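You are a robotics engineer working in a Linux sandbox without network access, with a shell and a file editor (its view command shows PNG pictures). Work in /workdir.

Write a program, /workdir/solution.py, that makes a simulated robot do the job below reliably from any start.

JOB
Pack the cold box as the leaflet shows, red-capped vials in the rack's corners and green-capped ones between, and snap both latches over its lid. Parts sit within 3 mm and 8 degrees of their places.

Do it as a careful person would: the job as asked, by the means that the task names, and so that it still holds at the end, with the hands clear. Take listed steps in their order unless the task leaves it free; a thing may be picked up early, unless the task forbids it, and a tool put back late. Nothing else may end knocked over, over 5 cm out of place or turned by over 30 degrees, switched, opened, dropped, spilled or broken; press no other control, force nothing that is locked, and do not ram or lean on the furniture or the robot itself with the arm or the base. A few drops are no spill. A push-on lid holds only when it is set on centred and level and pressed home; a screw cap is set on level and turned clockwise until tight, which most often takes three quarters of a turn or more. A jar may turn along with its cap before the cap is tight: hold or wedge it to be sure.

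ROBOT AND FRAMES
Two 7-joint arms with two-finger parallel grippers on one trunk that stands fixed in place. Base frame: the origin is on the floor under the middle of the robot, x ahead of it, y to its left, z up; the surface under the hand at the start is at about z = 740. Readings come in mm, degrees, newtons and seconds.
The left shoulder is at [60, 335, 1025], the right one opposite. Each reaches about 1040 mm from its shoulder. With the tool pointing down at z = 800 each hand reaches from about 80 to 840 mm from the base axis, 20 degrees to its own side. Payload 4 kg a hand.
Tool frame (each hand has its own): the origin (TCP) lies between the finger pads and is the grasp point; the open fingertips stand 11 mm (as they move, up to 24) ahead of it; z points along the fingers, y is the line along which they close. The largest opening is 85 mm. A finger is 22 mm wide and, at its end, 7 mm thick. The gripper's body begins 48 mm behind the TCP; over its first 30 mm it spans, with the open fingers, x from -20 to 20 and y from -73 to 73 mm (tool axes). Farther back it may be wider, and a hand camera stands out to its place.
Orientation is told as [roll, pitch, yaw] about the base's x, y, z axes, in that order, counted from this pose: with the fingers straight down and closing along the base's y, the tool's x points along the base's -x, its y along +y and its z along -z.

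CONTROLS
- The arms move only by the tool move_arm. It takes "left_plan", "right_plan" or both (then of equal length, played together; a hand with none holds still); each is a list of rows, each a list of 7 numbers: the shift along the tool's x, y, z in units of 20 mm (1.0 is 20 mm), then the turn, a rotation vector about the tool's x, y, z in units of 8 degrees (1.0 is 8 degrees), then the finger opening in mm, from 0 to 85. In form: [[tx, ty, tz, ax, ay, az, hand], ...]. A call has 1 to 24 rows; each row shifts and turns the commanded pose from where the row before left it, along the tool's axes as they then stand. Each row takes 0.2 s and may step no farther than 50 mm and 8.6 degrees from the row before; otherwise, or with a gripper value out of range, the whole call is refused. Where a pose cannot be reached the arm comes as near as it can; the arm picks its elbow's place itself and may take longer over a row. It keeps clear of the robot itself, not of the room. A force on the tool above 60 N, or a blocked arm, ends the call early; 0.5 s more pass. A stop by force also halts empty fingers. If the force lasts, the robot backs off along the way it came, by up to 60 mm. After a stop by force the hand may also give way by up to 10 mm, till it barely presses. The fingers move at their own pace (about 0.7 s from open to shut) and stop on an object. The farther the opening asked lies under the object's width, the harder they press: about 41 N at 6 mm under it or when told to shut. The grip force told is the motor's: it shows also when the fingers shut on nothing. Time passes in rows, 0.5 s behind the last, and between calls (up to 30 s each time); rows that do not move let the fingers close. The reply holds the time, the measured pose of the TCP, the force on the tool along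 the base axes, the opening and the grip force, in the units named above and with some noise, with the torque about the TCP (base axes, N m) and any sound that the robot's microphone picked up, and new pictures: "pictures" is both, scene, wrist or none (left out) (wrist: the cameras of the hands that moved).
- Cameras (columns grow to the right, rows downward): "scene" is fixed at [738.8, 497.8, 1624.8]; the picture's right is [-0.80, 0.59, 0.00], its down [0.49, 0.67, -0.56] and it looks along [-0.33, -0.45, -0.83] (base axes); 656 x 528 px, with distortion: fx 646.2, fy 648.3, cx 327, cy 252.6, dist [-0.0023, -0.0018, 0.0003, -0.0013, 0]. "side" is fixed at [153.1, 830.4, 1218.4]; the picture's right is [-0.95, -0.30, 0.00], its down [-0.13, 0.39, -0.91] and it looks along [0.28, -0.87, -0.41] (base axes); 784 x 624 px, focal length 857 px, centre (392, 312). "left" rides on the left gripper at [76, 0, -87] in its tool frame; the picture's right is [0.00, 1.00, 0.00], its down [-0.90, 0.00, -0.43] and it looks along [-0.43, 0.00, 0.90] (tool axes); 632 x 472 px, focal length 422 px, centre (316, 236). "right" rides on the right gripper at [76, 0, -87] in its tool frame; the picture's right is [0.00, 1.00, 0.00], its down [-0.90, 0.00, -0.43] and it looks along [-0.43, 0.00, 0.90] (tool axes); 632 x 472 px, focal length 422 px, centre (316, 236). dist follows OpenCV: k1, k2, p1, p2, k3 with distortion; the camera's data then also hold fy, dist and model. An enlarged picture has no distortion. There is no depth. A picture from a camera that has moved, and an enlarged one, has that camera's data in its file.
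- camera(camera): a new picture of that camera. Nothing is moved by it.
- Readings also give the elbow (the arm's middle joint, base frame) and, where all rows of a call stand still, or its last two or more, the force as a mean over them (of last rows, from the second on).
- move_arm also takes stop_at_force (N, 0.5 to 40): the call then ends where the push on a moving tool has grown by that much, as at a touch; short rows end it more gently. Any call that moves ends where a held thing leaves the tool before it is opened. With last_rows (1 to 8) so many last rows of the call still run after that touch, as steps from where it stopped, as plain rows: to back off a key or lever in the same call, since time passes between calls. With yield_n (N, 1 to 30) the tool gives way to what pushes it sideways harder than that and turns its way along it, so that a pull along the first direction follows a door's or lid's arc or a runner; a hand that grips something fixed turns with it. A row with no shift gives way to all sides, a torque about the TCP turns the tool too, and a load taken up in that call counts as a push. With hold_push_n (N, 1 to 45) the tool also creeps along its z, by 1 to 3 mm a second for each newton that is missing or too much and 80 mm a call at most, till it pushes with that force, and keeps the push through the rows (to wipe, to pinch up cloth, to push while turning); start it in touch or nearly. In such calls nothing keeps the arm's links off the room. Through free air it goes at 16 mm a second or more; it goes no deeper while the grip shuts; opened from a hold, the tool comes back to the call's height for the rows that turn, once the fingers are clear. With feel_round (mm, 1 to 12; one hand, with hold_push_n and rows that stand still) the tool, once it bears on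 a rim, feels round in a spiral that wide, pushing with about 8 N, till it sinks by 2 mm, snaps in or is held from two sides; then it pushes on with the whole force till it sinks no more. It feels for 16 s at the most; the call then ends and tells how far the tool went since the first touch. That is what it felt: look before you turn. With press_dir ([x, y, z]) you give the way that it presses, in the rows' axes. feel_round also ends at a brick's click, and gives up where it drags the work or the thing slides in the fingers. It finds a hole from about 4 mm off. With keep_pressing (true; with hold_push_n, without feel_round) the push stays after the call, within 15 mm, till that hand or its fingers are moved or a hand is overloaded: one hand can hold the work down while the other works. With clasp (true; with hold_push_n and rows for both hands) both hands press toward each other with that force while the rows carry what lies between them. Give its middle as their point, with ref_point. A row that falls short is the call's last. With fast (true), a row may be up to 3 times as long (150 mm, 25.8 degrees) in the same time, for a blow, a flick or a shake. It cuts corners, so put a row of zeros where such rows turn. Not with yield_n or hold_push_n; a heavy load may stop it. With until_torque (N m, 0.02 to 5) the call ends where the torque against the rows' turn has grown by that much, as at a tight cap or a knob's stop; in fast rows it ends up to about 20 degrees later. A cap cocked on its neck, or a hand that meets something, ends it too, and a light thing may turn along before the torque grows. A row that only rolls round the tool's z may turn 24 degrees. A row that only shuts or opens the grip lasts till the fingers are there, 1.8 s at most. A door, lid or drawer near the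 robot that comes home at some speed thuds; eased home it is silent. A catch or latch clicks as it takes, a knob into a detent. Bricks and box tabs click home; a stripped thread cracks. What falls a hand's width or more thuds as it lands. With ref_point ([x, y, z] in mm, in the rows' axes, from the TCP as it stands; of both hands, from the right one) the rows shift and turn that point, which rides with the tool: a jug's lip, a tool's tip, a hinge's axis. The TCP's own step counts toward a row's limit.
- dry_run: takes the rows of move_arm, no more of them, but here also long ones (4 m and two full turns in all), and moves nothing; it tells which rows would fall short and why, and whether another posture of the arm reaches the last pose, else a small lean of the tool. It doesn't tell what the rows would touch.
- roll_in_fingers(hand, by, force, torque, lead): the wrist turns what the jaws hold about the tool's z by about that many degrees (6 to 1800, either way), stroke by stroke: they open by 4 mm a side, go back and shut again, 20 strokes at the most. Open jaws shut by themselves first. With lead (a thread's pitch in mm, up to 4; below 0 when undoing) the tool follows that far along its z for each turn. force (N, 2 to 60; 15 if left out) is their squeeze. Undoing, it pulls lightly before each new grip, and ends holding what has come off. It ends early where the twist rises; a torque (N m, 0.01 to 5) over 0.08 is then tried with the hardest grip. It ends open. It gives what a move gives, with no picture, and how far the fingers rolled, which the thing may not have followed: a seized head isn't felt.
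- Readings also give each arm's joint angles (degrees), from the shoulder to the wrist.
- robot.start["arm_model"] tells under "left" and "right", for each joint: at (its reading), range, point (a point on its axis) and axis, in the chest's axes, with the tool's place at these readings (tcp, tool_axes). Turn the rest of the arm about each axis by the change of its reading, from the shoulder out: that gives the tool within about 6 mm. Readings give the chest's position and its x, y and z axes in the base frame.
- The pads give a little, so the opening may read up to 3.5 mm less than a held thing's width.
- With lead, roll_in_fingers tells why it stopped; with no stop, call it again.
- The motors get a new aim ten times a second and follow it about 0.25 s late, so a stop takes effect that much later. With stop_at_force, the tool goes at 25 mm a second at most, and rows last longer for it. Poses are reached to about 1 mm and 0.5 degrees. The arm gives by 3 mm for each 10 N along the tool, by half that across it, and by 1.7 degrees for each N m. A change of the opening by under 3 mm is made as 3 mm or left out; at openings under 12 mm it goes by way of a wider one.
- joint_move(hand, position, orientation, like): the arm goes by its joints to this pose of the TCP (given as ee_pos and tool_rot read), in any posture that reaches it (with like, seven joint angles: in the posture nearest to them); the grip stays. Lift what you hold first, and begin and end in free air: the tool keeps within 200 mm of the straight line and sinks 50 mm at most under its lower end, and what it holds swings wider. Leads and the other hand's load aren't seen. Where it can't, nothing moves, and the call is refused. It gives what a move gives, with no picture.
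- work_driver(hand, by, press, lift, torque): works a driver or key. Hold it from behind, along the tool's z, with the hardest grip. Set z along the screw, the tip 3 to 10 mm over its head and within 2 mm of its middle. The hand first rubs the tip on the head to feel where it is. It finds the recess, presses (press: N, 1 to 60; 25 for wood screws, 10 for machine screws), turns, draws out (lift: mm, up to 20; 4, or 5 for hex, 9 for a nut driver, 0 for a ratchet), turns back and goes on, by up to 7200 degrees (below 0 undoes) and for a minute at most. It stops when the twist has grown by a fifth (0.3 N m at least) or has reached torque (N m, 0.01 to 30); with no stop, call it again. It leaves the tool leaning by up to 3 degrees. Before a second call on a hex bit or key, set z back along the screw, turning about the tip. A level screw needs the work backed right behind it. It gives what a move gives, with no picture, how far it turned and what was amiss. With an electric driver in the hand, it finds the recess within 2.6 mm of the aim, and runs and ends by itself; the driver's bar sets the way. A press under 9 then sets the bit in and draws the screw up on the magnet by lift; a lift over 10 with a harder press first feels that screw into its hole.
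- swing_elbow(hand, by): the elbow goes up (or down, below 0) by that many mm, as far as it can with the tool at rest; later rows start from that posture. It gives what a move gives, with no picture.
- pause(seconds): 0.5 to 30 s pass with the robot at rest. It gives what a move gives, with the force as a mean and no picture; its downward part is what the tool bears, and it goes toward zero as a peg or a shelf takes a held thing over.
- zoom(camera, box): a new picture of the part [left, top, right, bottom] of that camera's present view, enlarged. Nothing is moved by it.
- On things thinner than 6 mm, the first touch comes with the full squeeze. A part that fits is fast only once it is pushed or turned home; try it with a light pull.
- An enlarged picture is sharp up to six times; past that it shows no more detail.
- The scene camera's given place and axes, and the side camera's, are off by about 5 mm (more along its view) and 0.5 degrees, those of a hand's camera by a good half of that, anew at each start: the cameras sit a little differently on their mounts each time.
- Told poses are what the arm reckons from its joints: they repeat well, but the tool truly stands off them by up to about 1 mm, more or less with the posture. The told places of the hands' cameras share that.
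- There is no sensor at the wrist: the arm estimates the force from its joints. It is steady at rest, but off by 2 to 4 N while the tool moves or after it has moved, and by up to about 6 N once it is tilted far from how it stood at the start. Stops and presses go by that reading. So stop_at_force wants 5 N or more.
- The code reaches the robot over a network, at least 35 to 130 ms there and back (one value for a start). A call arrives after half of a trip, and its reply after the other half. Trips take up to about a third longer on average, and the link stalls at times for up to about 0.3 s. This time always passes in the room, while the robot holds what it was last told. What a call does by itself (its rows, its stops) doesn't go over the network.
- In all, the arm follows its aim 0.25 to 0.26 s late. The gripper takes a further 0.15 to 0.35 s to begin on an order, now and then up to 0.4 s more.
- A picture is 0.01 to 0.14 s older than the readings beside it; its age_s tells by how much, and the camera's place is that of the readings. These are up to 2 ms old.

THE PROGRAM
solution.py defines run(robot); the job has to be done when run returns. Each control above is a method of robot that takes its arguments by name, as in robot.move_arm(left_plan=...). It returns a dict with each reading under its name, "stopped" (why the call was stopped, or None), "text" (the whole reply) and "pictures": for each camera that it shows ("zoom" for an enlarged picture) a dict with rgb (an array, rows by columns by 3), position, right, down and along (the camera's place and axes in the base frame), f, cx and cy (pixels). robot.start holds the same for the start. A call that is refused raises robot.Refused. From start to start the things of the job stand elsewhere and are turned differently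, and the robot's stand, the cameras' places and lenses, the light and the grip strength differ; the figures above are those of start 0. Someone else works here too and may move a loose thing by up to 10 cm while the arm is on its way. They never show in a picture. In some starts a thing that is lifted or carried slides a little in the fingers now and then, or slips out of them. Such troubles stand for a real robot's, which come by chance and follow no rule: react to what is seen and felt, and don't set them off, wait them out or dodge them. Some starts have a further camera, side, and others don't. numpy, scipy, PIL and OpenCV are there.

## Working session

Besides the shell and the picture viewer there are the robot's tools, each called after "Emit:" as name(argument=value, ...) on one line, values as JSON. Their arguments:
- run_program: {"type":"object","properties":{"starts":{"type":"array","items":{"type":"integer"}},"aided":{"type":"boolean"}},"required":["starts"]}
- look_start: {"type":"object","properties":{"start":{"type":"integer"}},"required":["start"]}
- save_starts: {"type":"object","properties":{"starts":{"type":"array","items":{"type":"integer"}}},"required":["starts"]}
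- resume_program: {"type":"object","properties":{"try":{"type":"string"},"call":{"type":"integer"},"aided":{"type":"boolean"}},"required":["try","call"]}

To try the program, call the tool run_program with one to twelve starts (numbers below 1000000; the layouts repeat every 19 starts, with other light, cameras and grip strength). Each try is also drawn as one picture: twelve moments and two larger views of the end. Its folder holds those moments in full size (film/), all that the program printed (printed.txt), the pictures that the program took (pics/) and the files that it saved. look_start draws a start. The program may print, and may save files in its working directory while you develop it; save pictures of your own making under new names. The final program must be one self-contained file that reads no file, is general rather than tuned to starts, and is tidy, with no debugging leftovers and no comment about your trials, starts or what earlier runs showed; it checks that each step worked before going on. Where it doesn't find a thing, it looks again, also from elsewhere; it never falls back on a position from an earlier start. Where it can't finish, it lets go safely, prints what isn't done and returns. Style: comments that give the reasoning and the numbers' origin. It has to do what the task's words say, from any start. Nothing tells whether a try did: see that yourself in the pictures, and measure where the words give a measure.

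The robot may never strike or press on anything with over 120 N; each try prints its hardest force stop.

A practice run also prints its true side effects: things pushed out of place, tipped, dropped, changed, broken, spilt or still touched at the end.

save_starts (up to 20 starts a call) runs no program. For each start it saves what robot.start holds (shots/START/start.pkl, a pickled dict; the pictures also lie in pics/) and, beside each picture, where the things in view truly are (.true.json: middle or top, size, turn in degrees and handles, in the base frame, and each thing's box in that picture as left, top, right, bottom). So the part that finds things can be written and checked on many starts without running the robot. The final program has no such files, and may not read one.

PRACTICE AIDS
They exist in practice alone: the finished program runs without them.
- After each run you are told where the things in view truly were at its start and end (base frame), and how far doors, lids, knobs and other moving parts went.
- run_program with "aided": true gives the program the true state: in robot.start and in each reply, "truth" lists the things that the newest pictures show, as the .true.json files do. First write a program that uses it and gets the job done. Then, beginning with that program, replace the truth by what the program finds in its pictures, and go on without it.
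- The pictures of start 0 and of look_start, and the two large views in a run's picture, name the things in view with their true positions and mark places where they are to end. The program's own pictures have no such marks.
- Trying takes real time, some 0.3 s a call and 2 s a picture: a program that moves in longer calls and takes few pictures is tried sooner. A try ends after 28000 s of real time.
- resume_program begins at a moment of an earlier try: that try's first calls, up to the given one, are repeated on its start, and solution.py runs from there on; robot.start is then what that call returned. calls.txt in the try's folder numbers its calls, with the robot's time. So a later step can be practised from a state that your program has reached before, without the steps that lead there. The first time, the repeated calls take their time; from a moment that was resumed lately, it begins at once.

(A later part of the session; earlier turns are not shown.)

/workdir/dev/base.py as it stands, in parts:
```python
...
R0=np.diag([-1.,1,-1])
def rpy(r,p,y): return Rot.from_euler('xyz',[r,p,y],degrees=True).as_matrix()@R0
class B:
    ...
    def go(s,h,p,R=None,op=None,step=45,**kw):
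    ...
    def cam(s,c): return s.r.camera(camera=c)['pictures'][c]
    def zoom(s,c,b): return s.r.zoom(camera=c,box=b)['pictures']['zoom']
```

View /workdir/runs/002_start0/pics/003_left.png

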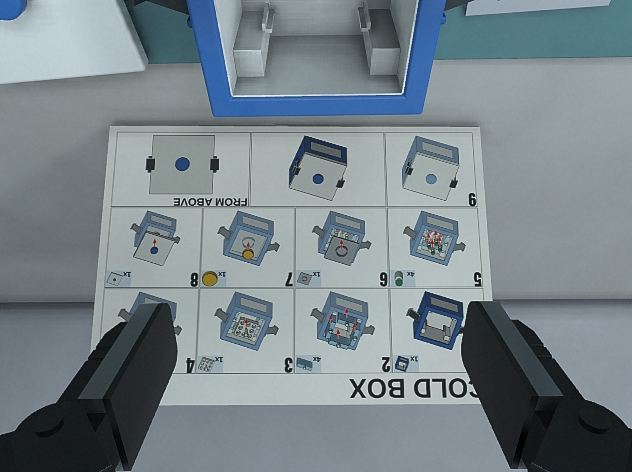

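View /workdir/runs/002_start0/pics/014_left.png

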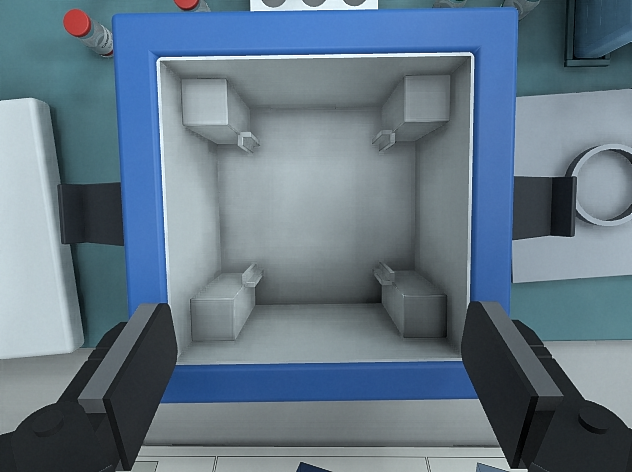

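```bash
cd /workdir; cat dev/base.py > solution.py; cat >> solution.py <<'E'
from PIL import Image
def run(robot):
    b=B(robot)
    b.go('right',[450,-350,1100],rpy(0,0,0))
    b.go('left',[560,16,1100],rpy(0,-37,0))
    c=b.cam('left')
    ims=[]
    W=Image.new('RGB',(632*2,472*2))
    for j,bx in enumerate(([60,10,316,200],[316,10,572,200],[60,130,316,320],[316,130,572,320])):
        z=b.zoom('left',bx)
        W.paste(Image.fromarray(z['rgb']),(632*(j%2),472*(j//2)))
    W.rotate(180).save('leaf.png')
    for j,bx in enumerate(([316,170,456,275],[190,170,330,275],[316,90,456,195],[190,90,330,195])):
        z=b.zoom('left',bx)
        W.paste(Image.fromarray(z['rgb']),(632*(j%2),472*(j//2)))
    W.rotate(180).save('leaf2.png')
    for j,bx in enumerate(([190,230,400,390],[230,430,380,545],[380,320,490,410],[140,400,290,510])):
        z=b.zoom('side',bx)
        W.paste(Image.fromarray(z['rgb']).resize((632,472)),(632*(j%2),472*(j//2)))
    W.save('parts.png')
E
```

```text
(no output)
```

Emit:
run_program(starts=[0], aided=true)

```text
start 0: the program ran to its end; ended at 6 s after 15 calls; force stops 0; side effects: none; picture: runs/003_start0/film.png
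truly, at the start (base frame, mm): blue cold box middle [525.0, 16.0, 805.0], turned -89.0 degrees; coolant pack middle [385.0, 355.0, 782.0], turned 1.0 degrees; coolant pack middle [385.0, 302.0, 782.0], turned 1.0 degrees; coolant pack middle [386.0, 249.0, 782.0], turned 1.0 degrees; coolant pack middle [386.0, 196.0, 782.0], turned 1.0 degrees; white vial rack middle [367.0, 15.0, 780.0], turned -89.0 degrees; red-capped vial middle [402.0, -59.0, 767.0], turned -27.0 degrees; green-capped vial middle [397.0, 100.0, 767.0], turned -139.0 degrees; red-capped vial middle [417.0, -123.0, 767.0], turned -167.0 degrees; green-capped vial middle [397.0, 145.0, 767.0], turned -99.0 degrees; green-capped vial middle [352.0, 100.0, 767.0], turned -59.0 degrees; red-capped vial middle [354.0, -70.0, 767.0], turned -59.0 degrees; green-capped vial middle [364.0, 158.0, 767.0], turned 104.0 degrees; red-capped vial middle [370.0, -117.0, 767.0], turned 44.0 degrees; grey inner cover middle [511.0, 210.0, 754.0], turned 94.0 degrees; yellow temperature logger middle [350.0, -269.0, 756.0], turned 99.0 degrees
truly, at the end (base frame, mm): blue cold box middle [525.0, 16.0, 805.0], turned -89.0 degrees; coolant pack middle [385.0, 355.0, 782.0], turned 1.0 degrees; coolant pack middle [385.0, 302.0, 782.0], turned 1.0 degrees; coolant pack middle [386.0, 249.0, 782.0], turned 1.0 degrees; coolant pack middle [386.0, 196.0, 782.0], turned 1.0 degrees; white vial rack middle [367.0, 15.0, 780.0], turned -89.0 degrees; red-capped vial middle [402.0, -59.0, 767.0], turned -27.0 degrees; green-capped vial middle [397.0, 100.0, 767.0], turned -139.0 degrees; red-capped vial middle [417.0, -123.0, 767.0], turned -167.0 degrees; green-capped vial middle [397.0, 145.0, 767.0], turned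 -99.0 degrees; green-capped vial middle [352.0, 100.0, 767.0], turned -59.0 degrees; red-capped vial middle [354.0, -70.0, 767.0], turned -59.0 degrees; green-capped vial middle [364.0, 158.0, 767.0], turned 104.0 degrees; red-capped vial middle [370.0, -117.0, 767.0], turned 44.0 degrees; grey inner cover middle [511.0, 210.0, 754.0], turned 94.0 degrees; yellow temperature logger middle [350.0, -269.0, 756.0], turned 99.0 degrees
right -> [ 450 -350 1100] at [449.8, -349.6, 1099.9] [0.1, -0.1, 0.0] F [0.5, -0.7, -1.8] op 85.1 0.1 stop None t 1.7
left -> [ 560   16 1100] at [560.0, 14.9, 1099.5] [0.2, -36.7, -0.1] F [-3.2, -0.8, 1.0] op 85.1 0.1 stop None t 3.5
```

View /workdir/runs/003_start0/leaf.png

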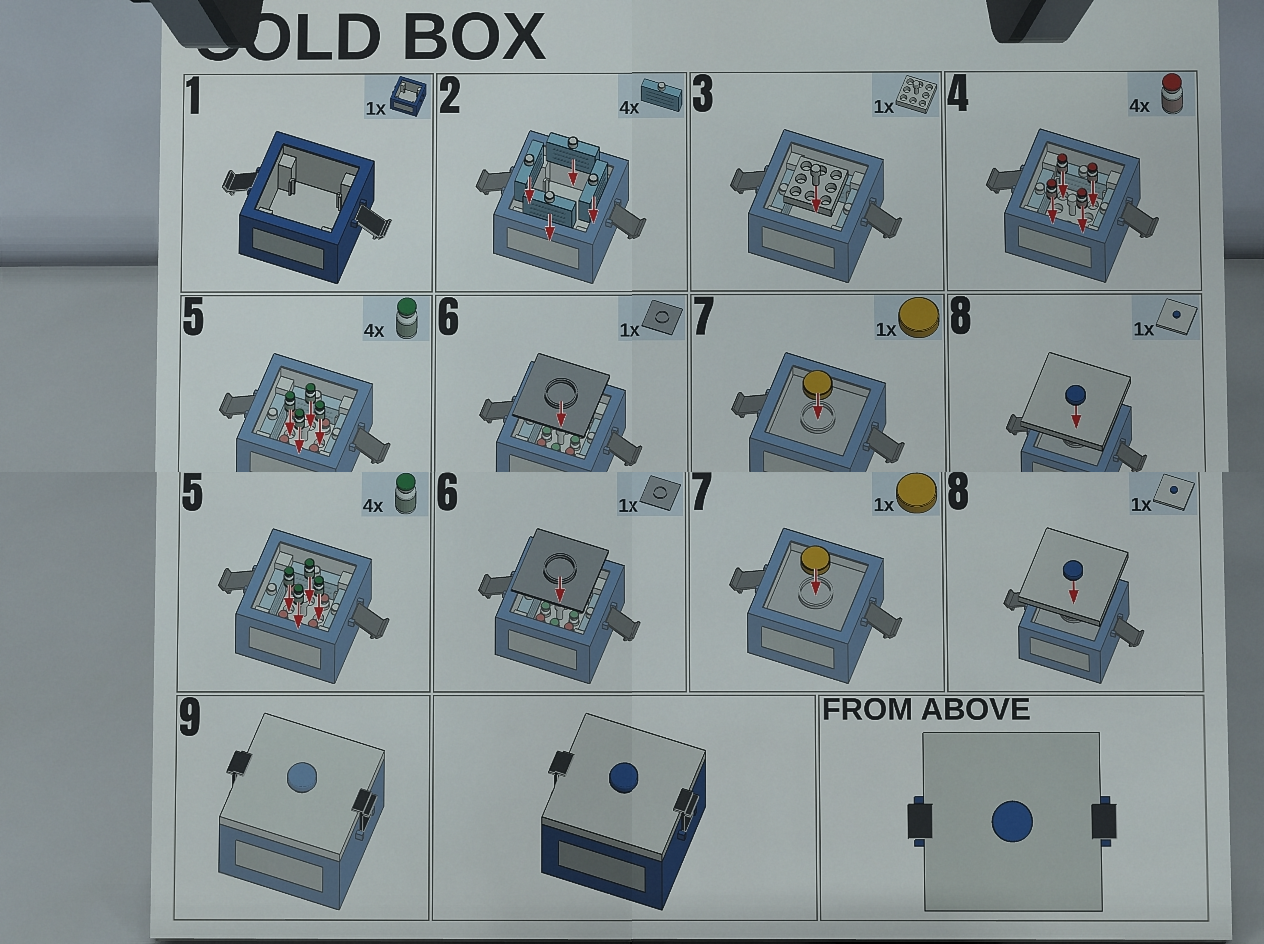

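View /workdir/runs/003_start0/leaf2.png

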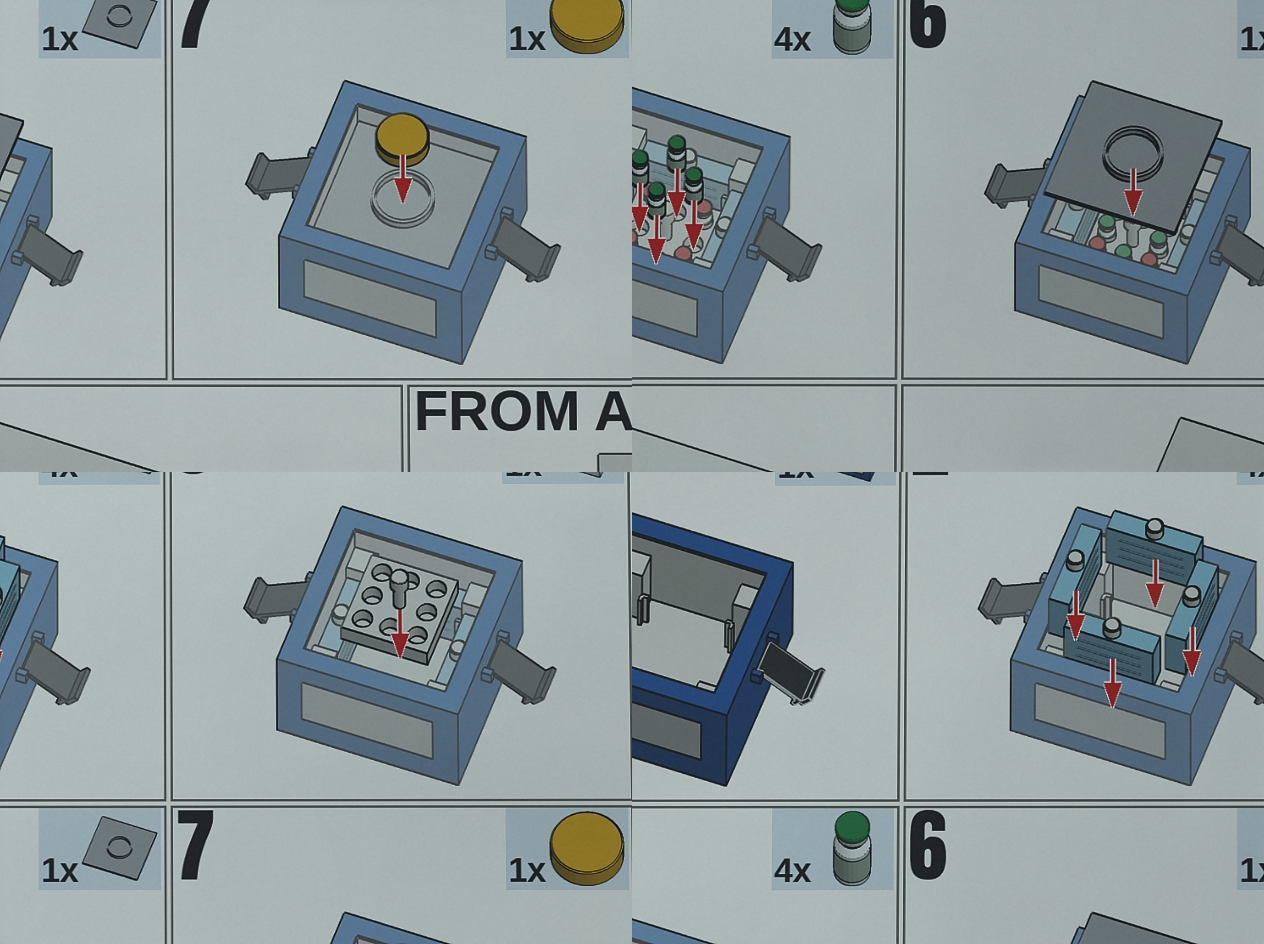

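View /workdir/runs/003_start0/parts.png

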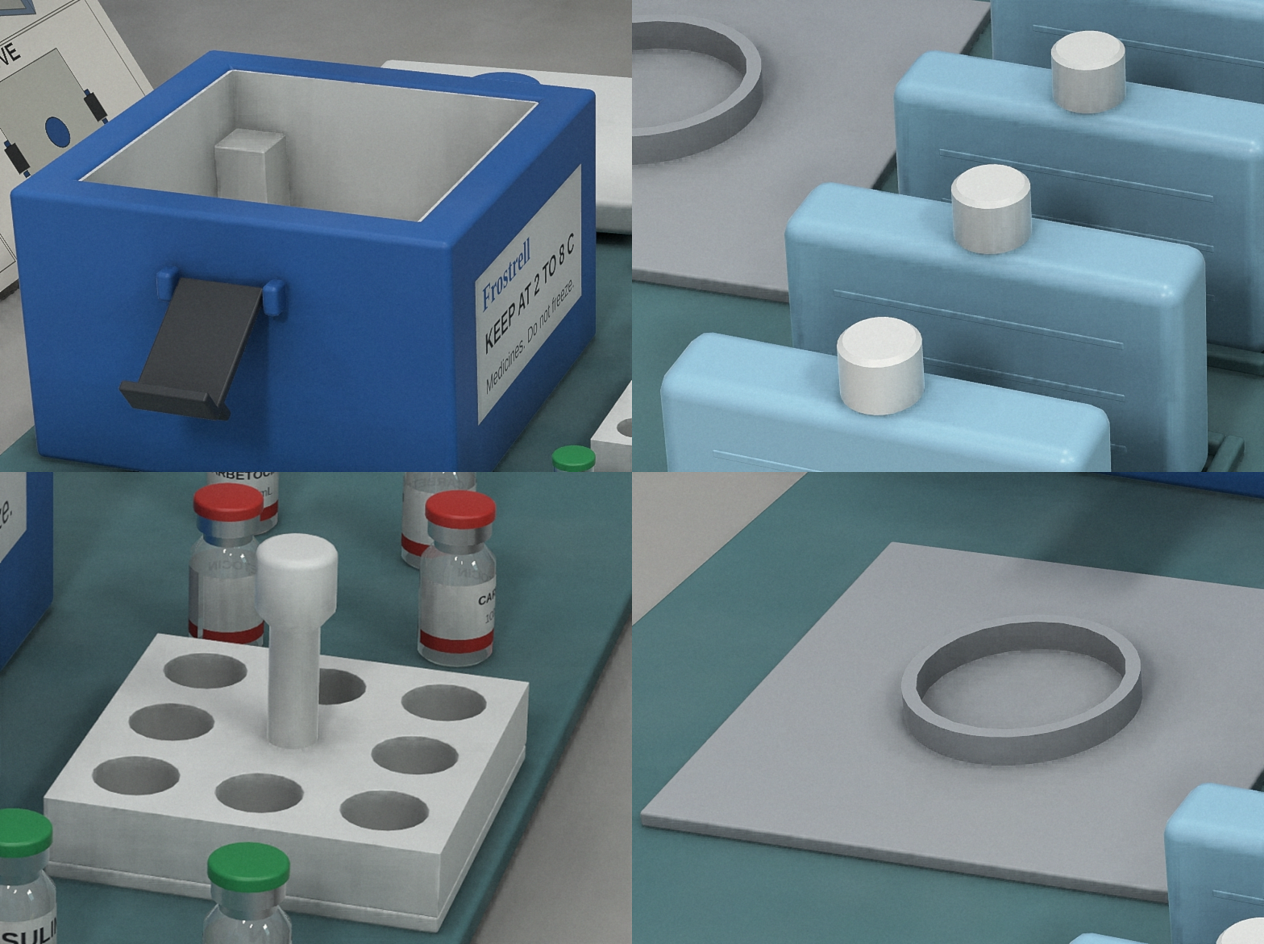

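```bash
cd /workdir; cat dev/base.py > solution.py; cat >> solution.py <<'E'
from PIL import Image
def hand(yaw,lean): return Rot.from_euler('z',yaw,degrees=True).as_matrix()@Rot.from_euler('y',lean,degrees=True).as_matrix()@R0
def view(b,h,tgt,yaw,lean,dist,name):
    R=hand(yaw,lean)
    d=R@np.array([-0.30,0,0.954])
    cam=np.array(tgt)-d*dist
    p=cam-R@np.array([76,0,-87.])
    b.go(h,p,R); b.last=b.r.pause(seconds=0.5)
    c=b.cam(h); print(name,b.last[h+'_joint angles'])
    import pickle; pickle.dump(dict(pic=c,read={k:v for k,v in b.last.items() if k!='pictures'}),open(name+'.pkl','wb'))
def run(robot):
    b=B(robot)
    b.go('right',[450,-400,1100],rpy(0,0,-60))
    box=[525,16,863]
    k=0
    for yaw,lean,dist in [(0,0,300),(0,15,230),(0,-15,230),(90,-10,230),(90,15,230),(90,0,330),(180,0,300),(180,15,230),(135,0,230),(45,0,230)]:
        view(b,'left',box,yaw,lean,dist,f'Lbox{k}');k+=1
    for n,t in (('rack',[367,15,770]),('pack',[386,275,800]),('cover',[511,230,750])):
        for k,(yaw,lean,dist) in enumerate([(0,10,270),(90,0,270),(180,10,270)]):
            view(b,'left',t,yaw,lean,dist,f'L{n}{k}')
    b.go('left',[450,400,1100],rpy(0,0,90))
    k=0
    for yaw,lean,dist in [(0,0,300),(0,15,230),(-90,-10,230),(-90,15,230),(-90,0,330),(-180,15,230),(-135,0,230)]:
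        view(b,'right',box,yaw,lean,dist,f'Rbox{k}');k+=1
    for n,t in (('lid',[530,-230,770]),('log',[350,-269,760]),('red',[385,-90,780])):
        for k,(yaw,lean,dist) in enumerate([(-20,10,280),(-90,0,280),(-170,10,280)]):
            view(b,'right',t,yaw,lean,dist,f'R{n}{k}')
E
```

```text
(no output)
```

Emit:
run_program(starts=[0], aided=true)

```text
start 0: the program ran to its end; ended at 138 s after 107 calls; force stops 0; side effects: none; picture: runs/004_start0/film.png
truly, at the start (base frame, mm): blue cold box middle [525.0, 16.0, 805.0], turned -89.0 degrees; coolant pack middle [385.0, 355.0, 782.0], turned 1.0 degrees; coolant pack middle [385.0, 302.0, 782.0], turned 1.0 degrees; coolant pack middle [386.0, 249.0, 782.0], turned 1.0 degrees; coolant pack middle [386.0, 196.0, 782.0], turned 1.0 degrees; white vial rack middle [367.0, 15.0, 780.0], turned -89.0 degrees; red-capped vial middle [402.0, -59.0, 767.0], turned -27.0 degrees; green-capped vial middle [397.0, 100.0, 767.0], turned -139.0 degrees; red-capped vial middle [417.0, -123.0, 767.0], turned -167.0 degrees; green-capped vial middle [397.0, 145.0, 767.0], turned -99.0 degrees; green-capped vial middle [352.0, 100.0, 767.0], turned -59.0 degrees; red-capped vial middle [354.0, -70.0, 767.0], turned -59.0 degrees; green-capped vial middle [364.0, 158.0, 767.0], turned 104.0 degrees; red-capped vial middle [370.0, -117.0, 767.0], turned 44.0 degrees; grey inner cover middle [511.0, 210.0, 754.0], turned 94.0 degrees; yellow temperature logger middle [350.0, -269.0, 756.0], turned 99.0 degrees
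truly, at the end (base frame, mm): blue cold box middle [525.0, 16.0, 805.0], turned -89.0 degrees; coolant pack middle [385.0, 355.0, 782.0], turned 1.0 degrees; coolant pack middle [385.0, 302.0, 782.0], turned 1.0 degrees; coolant pack middle [386.0, 249.0, 782.0], turned 1.0 degrees; coolant pack middle [386.0, 196.0, 782.0], turned 1.0 degrees; white vial rack middle [367.0, 15.0, 780.0], turned -89.0 degrees; red-capped vial middle [402.0, -59.0, 767.0], turned -27.0 degrees; green-capped vial middle [397.0, 100.0, 767.0], turned -139.0 degrees; red-capped vial middle [417.0, -123.0, 767.0], turned -167.0 degrees; green-capped vial middle [397.0, 145.0, 767.0], turned -99.0 degrees; green-capped vial middle [352.0, 100.0, 767.0], turned -59.0 degrees; red-capped vial middle [354.0, -70.0, 767.0], turned -59.0 degrees; green-capped vial middle [364.0, 158.0, 767.0], turned 104.0 degrees; red-capped vial middle [370.0, -117.0, 767.0], turned 44.0 degrees; grey inner cover middle [511.0, 210.0, 754.0], turned 94.0 degrees; yellow temperature logger middle [350.0, -269.0, 756.0], turned 99.0 degrees
p None t 81.9
Rbox1 [27.0, 64.9, -37.7, 13.2, 25.4, 116.3, 141.3]
right -> [525.   32.1 994.6] at [525.1, 32.3, 994.1] [-0.1, -9.8, -90.1] F [2.4, 0.2, 1.4] op 85.1 0.1 stop None t 86.0
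Rbox2 [35.1, 48.5, -18.8, 44.2, 20.5, 96.1, 42.3]
right -> [525.  -25.  989.1] at [524.7, -25.2, 989.9] [0.4, 14.7, -89.9] F [1.7, -1.6, -0.9] op 85.1 0.0 stop None t 88.6
Rbox3 [7.8, 34.8, -32.2, 76.1, 6.4, 64.9, 53.9]
right -> [ 525.    39.  1090.8] at [525.5, 38.9, 1090.1] [-0.3, 0.3, -89.9] F [2.2, 0.0, -1.2] op 85.1 0.0 stop None t 91.1
Rbox4 [34.3, 43.7, -13.0, 34.2, 8.8, 102.7, 48.3]
right -> [484.   16.  989.1] at [483.8, 15.9, 988.6] [0.3, 14.8, -179.9] F [3.5, -0.9, -0.4] op 85.1 0.1 stop None t 95.2
Rbox5 [50.2, 27.4, 8.2, 83.1, 7.6, 59.2, -46.5]
right -> [520.1  11.1 995.4] at [520.4, 11.5, 995.7] [0.1, 0.1, -135.1] F [2.2, -2.2, -2.1] op 85.1 0.1 stop None t 98.1
Rbox6 [33.7, 38.8, -5.9, 60.3, 3.9, 81.0, 5.8]
right -> [ 552.  -238.   948.8] at [552.3, -238.2, 947.7] [0.1, 10.1, -19.9] F [2.6, 1.7, -0.9] op 85.1 0.1 stop None t 102.8
Rlid0 [-9.9, 41.3, -33.8, 72.4, 15.6, 80.1, 137.8]
right -> [ 530.  -222.   950.1] at [530.5, -222.3, 950.7] [-0.1, 0.0, -89.8] F [3.3, -1.5, -0.7] op 85.1 0.0 stop None t 106.3
Rlid1 [2.3, 29.6, -16.3, 86.7, 8.7, 65.1, 70.0]
right -> [ 507.  -234.1  948.8] at [506.9, -234.5, 949.3] [-0.2, 10.2, -170.1] F [2.1, 0.1, -1.6] op 85.1 0.1 stop None t 110.2
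Rlid2 [13.5, 18.9, 1.8, 103.6, -0.4, 47.2, -1.6]
right -> [ 372.  -277.   938.8] at [371.0, -276.5, 939.9] [-0.1, 10.1, -20.1] F [2.2, 0.8, -2.8] op 85.1 0.1 stop None t 115.7
Rlog0 [-20.7, 18.6, -33.3, 110.1, 5.5, 63.0, 144.9]
right -> [ 350.  -261.   940.1] at [349.6, -261.3, 940.2] [-0.3, 0.0, -89.9] F [2.4, -0.9, -0.1] op 85.1 0.1 stop None t 119.6
Rlog1 [-7.5, 8.2, -23.0, 120.3, 3.9, 52.4, 72.4]
right -> [ 327.  -273.1  938.8] at [326.2, -273.7, 938.2] [-0.2, 10.1, -170.4] F [1.2, 1.2, -1.3] op 85.1 0.2 stop None t 123.5
Rlog2 [-7.4, -2.7, -18.3, 132.6, -1.3, 40.0, -0.2]
right -> [407.  -98.  958.8] at [406.9, -97.1, 957.4] [-0.2, 9.6, -19.8] F [1.9, -0.7, -0.7] op 85.1 0.1 stop None t 129.0
Rred0 [3.1, 29.4, -38.4, 92.4, 10.2, 69.4, 117.4]
right -> [385.  -82.  960.1] at [384.9, -81.8, 960.6] [-0.1, -0.2, -90.1] F [0.6, 1.1, -1.2] op 85.1 0.1 stop None t 132.5
Rred1 [21.6, 20.4, -21.0, 99.8, 8.2, 61.5, 44.7]
right -> [362.  -94.1 958.8] at [361.5, -94.3, 958.9] [-0.2, 10.0, -170.0] F [2.0, 0.5, -0.5] op 85.1 0.1 stop None t 136.4
Rred2 [36.3, 10.6, -6.6, 113.4, 8.7, 48.0, -37.8]
```

```bash
cd /workdir; head -76 runs/004_start0/printed.txt | cut -c1-170; cat > dev/mont.py <<'E'
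import sys,pickle,numpy as np,cv2
from PIL import Image
def load(f):
    if f.endswith('.pkl'): return pickle.load(open(f,'rb'))['pic']['rgb']
    return np.array(Image.open(f).convert('RGB'))
def mont(fs,out,cols=3,size=(632,472)):
    rows=(len(fs)+cols-1)//cols
    W=np.zeros((rows*size[1],cols*size[0],3),np.uint8)
    for j,f in enumerate(fs):
        im=cv2.resize(load(f) if isinstance(f,str) else f,size,interpolation=cv2.INTER_AREA).copy()
        if isinstance(f,str): cv2.putText(im,f.split('/')[-1],(5,15),0,0.5,(255,255,0),1)
        W[(j//cols)*size[1]:(j//cols+1)*size[1],(j%cols)*size[0]:(j%cols+1)*size[0]]=im
    Image.fromarray(W).save(out)
if __name__=='__main__':
    cols=int(sys.argv[2]); sc=float(sys.argv[3])
    mont(sys.argv[4:],sys.argv[1],cols,(int(632*sc),int(472*sc)))
E
cd runs/004_start0; python3 ../../dev/mont.py ../../pics/m.png 3 0.9 Lbox1.pkl Lbox3.pkl Lbox8.pkl Lrack1.pkl Lpack1.pkl Lcover1.pkl Rlid1.pkl Rlog1.pkl Rred1.pkl
```

```text
right -> [ 450 -400 1100] at [450.1, -400.3, 1100.1] [0.3, 0.1, -60.2] F [1.1, 0.5, -0.1] op 85.1 0.1 stop None t 2.3
left -> [ 511.    16.  1062.2] at [511.2, 15.7, 1061.5] [0.2, 0.2, 0.1] F [-0.9, -1.7, 0.1] op 85.1 0.1 stop None t 3.9
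Lbox0 [20.7, 37.1, -31.2, 55.7, 18.2, 91.3, 134.0]
left -> [566.   16.  989.1] at [566.5, 15.5, 989.1] [-0.2, 14.9, 0.0] F [1.5, 0.4, -1.5] op 85.1 0.0 stop None t 6.4
Lbox1 [22.2, 58.9, -29.8, 26.6, 16.3, 109.4, 142.7]
left -> [497.5  16.  992.7] at [496.6, 16.0, 993.3] [0.1, -14.8, 0.2] F [0.2, -0.9, -1.3] op 85.1 0.1 stop None t 9.3
Lbox2 [23.4, 28.7, -28.1, 84.2, 27.2, 62.4, 121.3]
left -> [ 5.250e+02 -1.000e-01  9.946e+02] at [525.2, 0.1, 994.4] [-0.2, -10.2, 89.9] F [-0.4, -0.6, 0.0] op 85.1 0.2 stop None t 13.4
Lbox3 [36.4, 43.8, -7.7, 52.0, 13.0, 91.1, 47.5]
left -> [525.   57.  989.1] at [525.2, 57.2, 989.2] [0.0, 15.2, 90.0] F [-0.8, -0.2, 2.0] op 85.1 0.2 stop None t 16.0
Lbox4 [11.6, 30.8, -17.7, 79.4, -5.2, 64.4, 65.7]
left -> [ 525.    -7.  1090.8] at [525.6, -7.7, 1090.9] [-0.1, -0.1, 90.3] F [-0.9, -1.2, -0.3] op 85.1 0.1 stop None t 18.4
Lbox5 [31.5, 39.6, -12.0, 41.9, 7.8, 99.1, 50.2]
left -> [ 539.    16.  1062.2] at [539.1, 16.2, 1062.0] [0.0, -0.1, 180.0] F [-0.6, 0.0, 1.5] op 85.1 0.0 stop None t 22.5
Lbox6 [36.0, 37.8, 7.1, 49.5, -4.4, 92.9, -30.4]
left -> [484.   16.  989.1] at [483.9, 15.7, 989.1] [0.1, 14.8, 180.0] F [-0.8, 0.1, 0.5] op 85.1 0.0 stop None t 24.9
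Lbox7 [48.8, 24.6, 9.9, 87.9, 6.3, 56.6, -43.1]
left -> [520.1  20.9 995.4] at [521.0, 22.0, 995.4] [-0.3, 0.0, 135.3] F [-0.6, 0.6, -0.1] op 85.1 0.0 stop None t 27.8
Lbox8 [31.9, 35.8, -3.7, 65.6, 2.5, 78.6, 9.1]
left -> [529.9  20.9 995.4] at [530.1, 21.2, 996.1] [-0.1, -0.2, 44.8] F [-1.1, 0.3, 0.5] op 85.1 0.1 stop None t 31.9
Lbox9 [21.5, 39.3, -24.7, 62.6, 15.8, 81.1, 91.6]
left -> [391.7  15.  938.9] at [391.7, 14.3, 939.0] [-0.3, 9.9, -0.1] F [0.7, -1.4, -1.0] op 85.1 0.1 stop None t 34.9
Lrack0 [16.2, 36.6, -38.5, 84.8, 14.6, 72.0, 124.7]
left -> [367.   10.  940.6] at [367.4, 10.4, 940.7] [0.2, -0.3, 90.2] F [0.4, -0.3, -1.6] op 85.1 0.0 stop None t 39.0
Lrack1 [35.5, 25.4, -15.1, 95.4, 7.4, 60.5, 37.2]
left -> [342.3  15.  938.9] at [342.3, 14.9, 938.9] [0.1, 10.2, 179.9] F [-1.6, -0.2, 0.7] op 85.1 0.0 stop None t 43.1
Lrack2 [59.0, 18.1, 6.5, 107.2, 8.0, 48.9, -57.7]
left -> [410.7 275.  968.9] at [410.1, 275.4, 968.8] [-0.1, 10.0, -0.1] F [0.7, 0.1, 1.8] op 85.1 0.0 stop None t 49.5
Lpack0 [-27.6, 26.5, -50.3, 99.1, 17.0, 74.0, 152.4]
left -> [386.  270.  970.6] at [386.5, 270.3, 971.0] [-0.1, -0.1, 90.2] F [1.0, 0.2, -1.0] op 85.1 0.1 stop None t 53.6
Lpack1 [-17.8, 10.7, -32.6, 111.6, 6.8, 59.5, 72.1]
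left -> [361.3 275.  968.9] at [360.8, 274.6, 968.9] [0.3, 10.2, -179.8] F [-1.6, -2.2, 1.0] op 85.1 0.0 stop None t 57.7
Lpack2 [-13.8, -0.9, -25.3, 124.0, 1.9, 46.8, -12.6]
left -> [535.7 230.  918.9] at [535.4, 230.3, 917.8] [0.0, 10.1, 0.2] F [-0.7, 1.0, 1.3] op 85.1 0.0 stop None t 64.0
Lcover0 [-14.6, 46.8, -49.4, 77.2, 29.6, 80.1, 144.5]
left -> [511.  225.  920.6] at [511.1, 225.5, 920.5] [0.0, 0.1, 89.9] F [1.4, -0.1, -0.4] op 85.1 0.1 stop None t 68.1
Lcover1 [-5.1, 30.8, -27.3, 93.4, 15.7, 59.6, 63.3]
left -> [486.3 230.  918.9] at [486.1, 229.4, 918.7] [0.0, 9.8, -180.0] F [-0.9, -1.9, 1.2] op 85.1 0.0 stop None t 72.2
Lcover2 [12.0, 19.9, -3.7, 109.0, 5.8, 41.9, -19.4]
left -> [ 450  400 1100] at [449.2, 400.0, 1100.8] [-0.2, 0.0, 90.2] F [0.4, -1.3, 0.5] op 85.1 0.1 stop None t 76.5
right -> [ 511.    16.  1062.2] at [510.0, 16.0, 1060.9] [-0.2, 0.3, 0.1] F [1.7, 0.4, -0.7] op 85.1 0.0 stop None t 79.2
Rbox0 [21.8, 42.3, -40.5, 49.6, 25.9, 95.4, 128.4]
right -> [566.   16.  989.1] at [566.6, 16.3, 989.5] [0.0, 14.8, -0.1] F [1.4, -2.5, -1.6] op 85.1 0.1 stop None t 81.9
Rbox1 [27.0, 64.9, -37.7, 13.2, 25.4, 116.3, 141.3]
right -> [525.   32.1 994.6] at [525.1, 32.3, 994.1] [-0.1, -9.8, -90.1] F [2.4, 0.2, 1.4] op 85.1 0.1 stop None t 86.0
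Rbox2 [35.1, 48.5, -18.8, 44.2, 20.5, 96.1, 42.3]
right -> [525.  -25.  989.1] at [524.7, -25.2, 989.9] [0.4, 14.7, -89.9] F [1.7, -1.6, -0.9] op 85.1 0.0 stop None t 88.6
Rbox3 [7.8, 34.8, -32.2, 76.1, 6.4, 64.9, 53.9]
right -> [ 525.    39.  1090.8] at [525.5, 38.9, 1090.1] [-0.3, 0.3, -89.9] F [2.2, 0.0, -1.2] op 85.1 0.0 stop None t 91.1
Rbox4 [34.3, 43.7, -13.0, 34.2, 8.8, 102.7, 48.3]
right -> [484.   16.  989.1] at [483.8, 15.9, 988.6] [0.3, 14.8, -179.9] F [3.5, -0.9, -0.4] op 85.1 0.1 stop None t 95.2
Rbox5 [50.2, 27.4, 8.2, 83.1, 7.6, 59.2, -46.5]
right -> [520.1  11.1 995.4] at [520.4, 11.5, 995.7] [0.1, 0.1, -135.1] F [2.2, -2.2, -2.1] op 85.1 0.1 stop None t 98.1
Rbox6 [33.7, 38.8, -5.9, 60.3, 3.9, 81.0, 5.8]
right -> [ 552.  -238.   948.8] at [552.3, -238.2, 947.7] [0.1, 10.1, -19.9] F [2.6, 1.7, -0.9] op 85.1 0.1 stop None t 102.8
Rlid0 [-9.9, 41.3, -33.8, 72.4, 15.6, 80.1, 137.8]
right -> [ 530.  -222.   950.1] at [530.5, -222.3, 950.7] [-0.1, 0.0, -89.8] F [3.3, -1.5, -0.7] op 85.1 0.0 stop None t 106.3
Rlid1 [2.3, 29.6, -16.3, 86.7, 8.7, 65.1, 70.0]
right -> [ 507.  -234.1  948.8] at [506.9, -234.5, 949.3] [-0.2, 10.2, -170.1] F [2.1, 0.1, -1.6] op 85.1 0.1 stop None t 110.2
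Rlid2 [13.5, 18.9, 1.8, 103.6, -0.4, 47.2, -1.6]
right -> [ 372.  -277.   938.8] at [371.0, -276.5, 939.9] [-0.1, 10.1, -20.1] F [2.2, 0.8, -2.8] op 85.1 0.1 stop None t 115.7
Rlog0 [-20.7, 18.6, -33.3, 110.1, 5.5, 63.0, 144.9]
right -> [ 350.  -261.   940.1] at [349.6, -261.3, 940.2] [-0.3, 0.0, -89.9] F [2.4, -0.9, -0.1] op 85.1 0.1 stop None t 119.6
Rlog1 [-7.5, 8.2, -23.0, 120.3, 3.9, 52.4, 72.4]
right -> [ 327.  -273.1  938.8] at [326.2, -273.7, 938.2] [-0.2, 10.1, -170.4] F [1.2, 1.2, -1.3] op 85.1 0.2 stop None t 123.5
Rlog2 [-7.4, -2.7, -18.3, 132.6, -1.3, 40.0, -0.2]
right -> [407.  -98.  958.8] at [406.9, -97.1, 957.4] [-0.2, 9.6, -19.8] F [1.9, -0.7, -0.7] op 85.1 0.1 stop None t 129.0
Rred0 [3.1, 29.4, -38.4, 92.4, 10.2, 69.4, 117.4]
right -> [385.  -82.  960.1] at [384.9, -81.8, 960.6] [-0.1, -0.2, -90.1] F [0.6, 1.1, -1.2] op 85.1 0.1 stop None t 132.5
Rred1 [21.6, 20.4, -21.0, 99.8, 8.2, 61.5, 44.7]
right -> [362.  -94.1 958.8] at [361.5, -94.3, 958.9] [-0.2, 10.0, -170.0] F [2.0, 0.5, -0.5] op 85.1 0.1 stop None t 136.4
Rred2 [36.3, 10.6, -6.6, 113.4, 8.7, 48.0, -37.8]
```

View /workdir/pics/m.png

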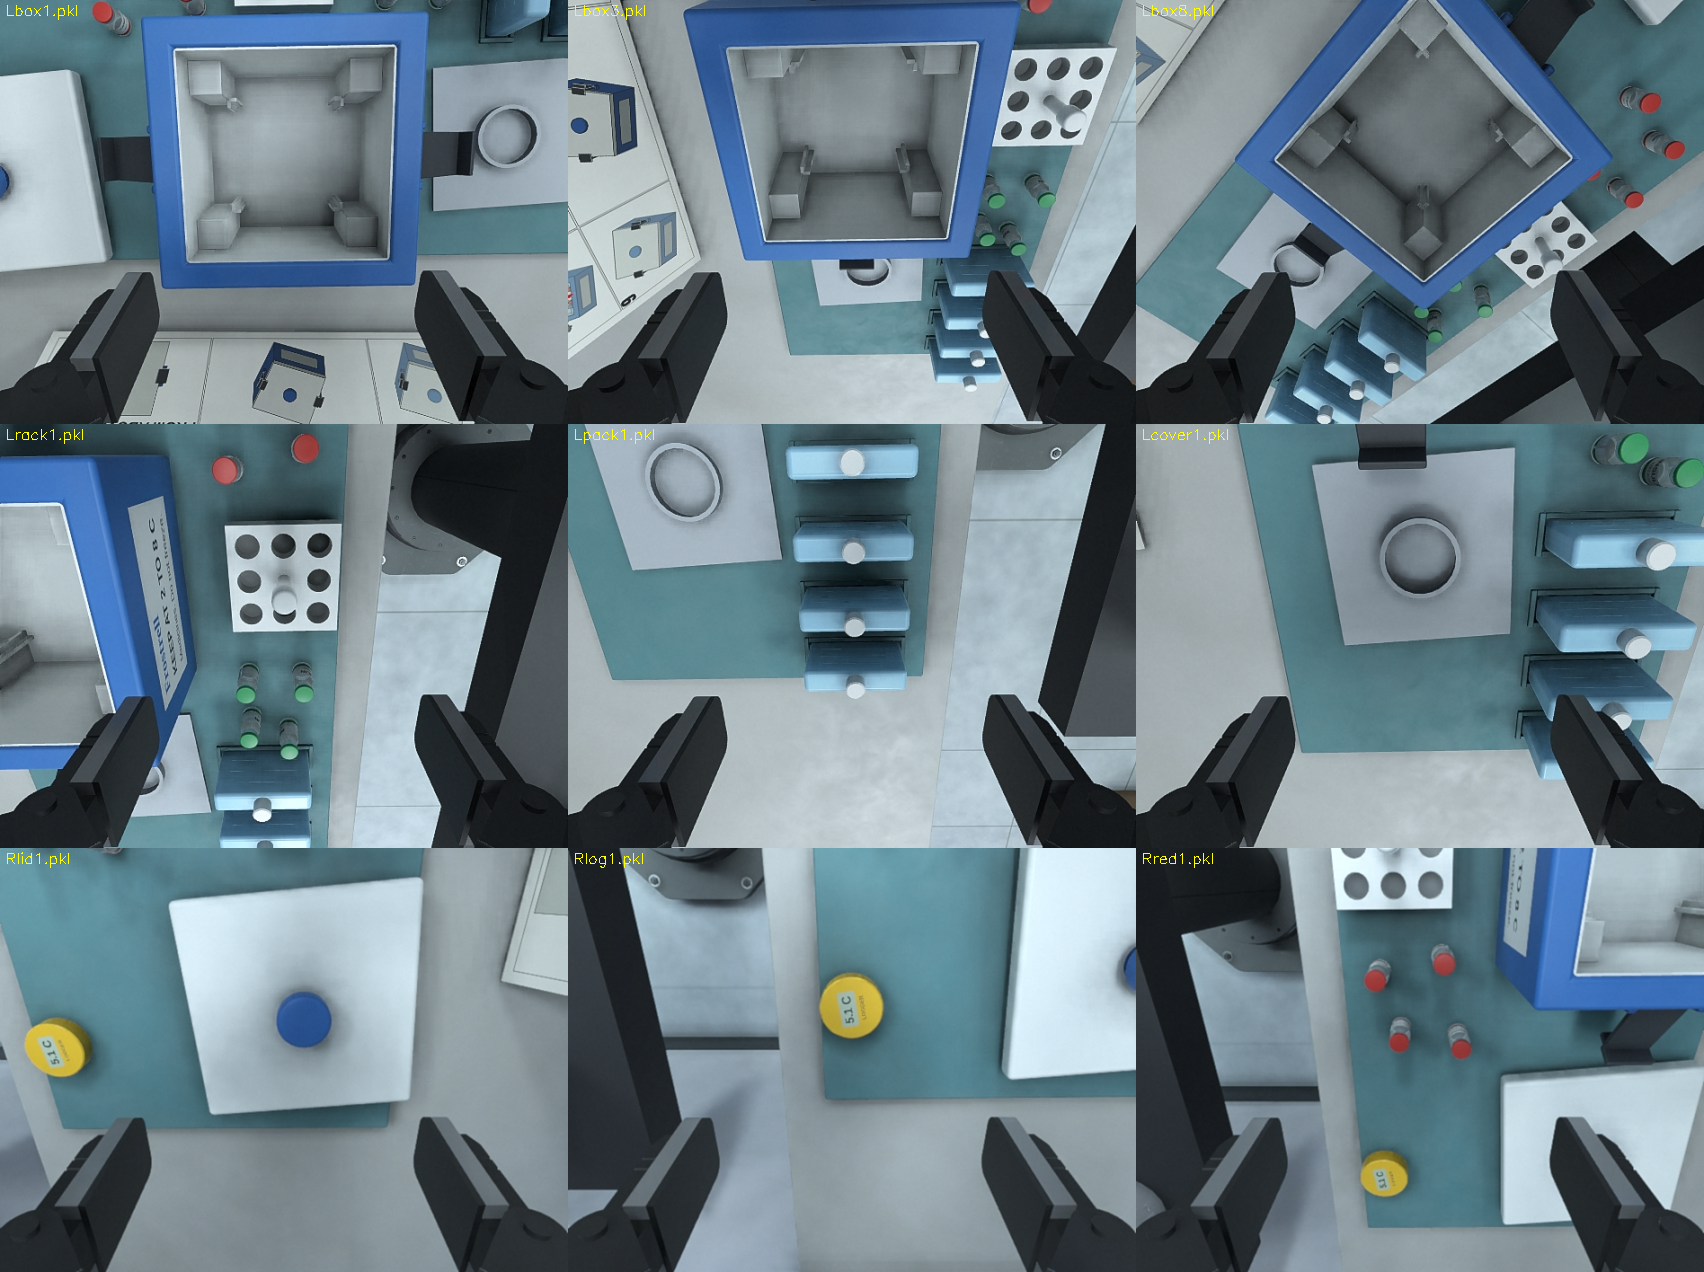

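```bash
cd /workdir/runs/004_start0; python3 - <<'E'
import sys; sys.path.insert(0,'../../dev')
from mont import *
a=load('Lbox1.pkl'); b=load('Rbox1.pkl'); c=load('Lrack1.pkl'); d=load('Rlid1.pkl')
cr=lambda im,x,y:cv2.resize(im[y:y+110,x:x+150],(750,550),interpolation=cv2.INTER_NEAREST)
mont([cr(a,150,15),cr(b,340,220),cr(c,240,130),cr(d,170,40)],'../../pics/m.png',2,(750,550))
print(a[160,155:205].tolist())
E
```

```text
[[43, 49, 55], [40, 48, 52], [39, 47, 51], [38, 45, 50], [39, 46, 51], [39, 45, 50], [40, 46, 50], [38, 44, 49], [37, 43, 48], [38, 45, 49], [37, 44, 51], [26, 40, 56], [40, 66, 103], [49, 87, 145], [52, 98, 165], [59, 108, 178], [73, 122, 191], [71, 120, 188], [70, 119, 187], [72, 120, 188], [72, 120, 189], [71, 120, 188], [69, 118, 186], [69, 118, 187], [69, 117, 187], [71, 119, 189], [71, 120, 189], [69, 118, 187], [69, 117, 187], [71, 119, 189], [72, 120, 190], [73, 122, 190], [72, 122, 190], [73, 121, 190], [72, 119, 189], [72, 121, 189], [74, 123, 191], [72, 121, 188], [76, 124, 191], [88, 136, 203], [77, 125, 194], [78, 125, 194], [66, 111, 177], [52, 87, 138], [191, 215, 243], [201, 218, 230], [198, 213, 219], [173, 189, 193], [175, 191, 195], [176, 191, 197]]
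```

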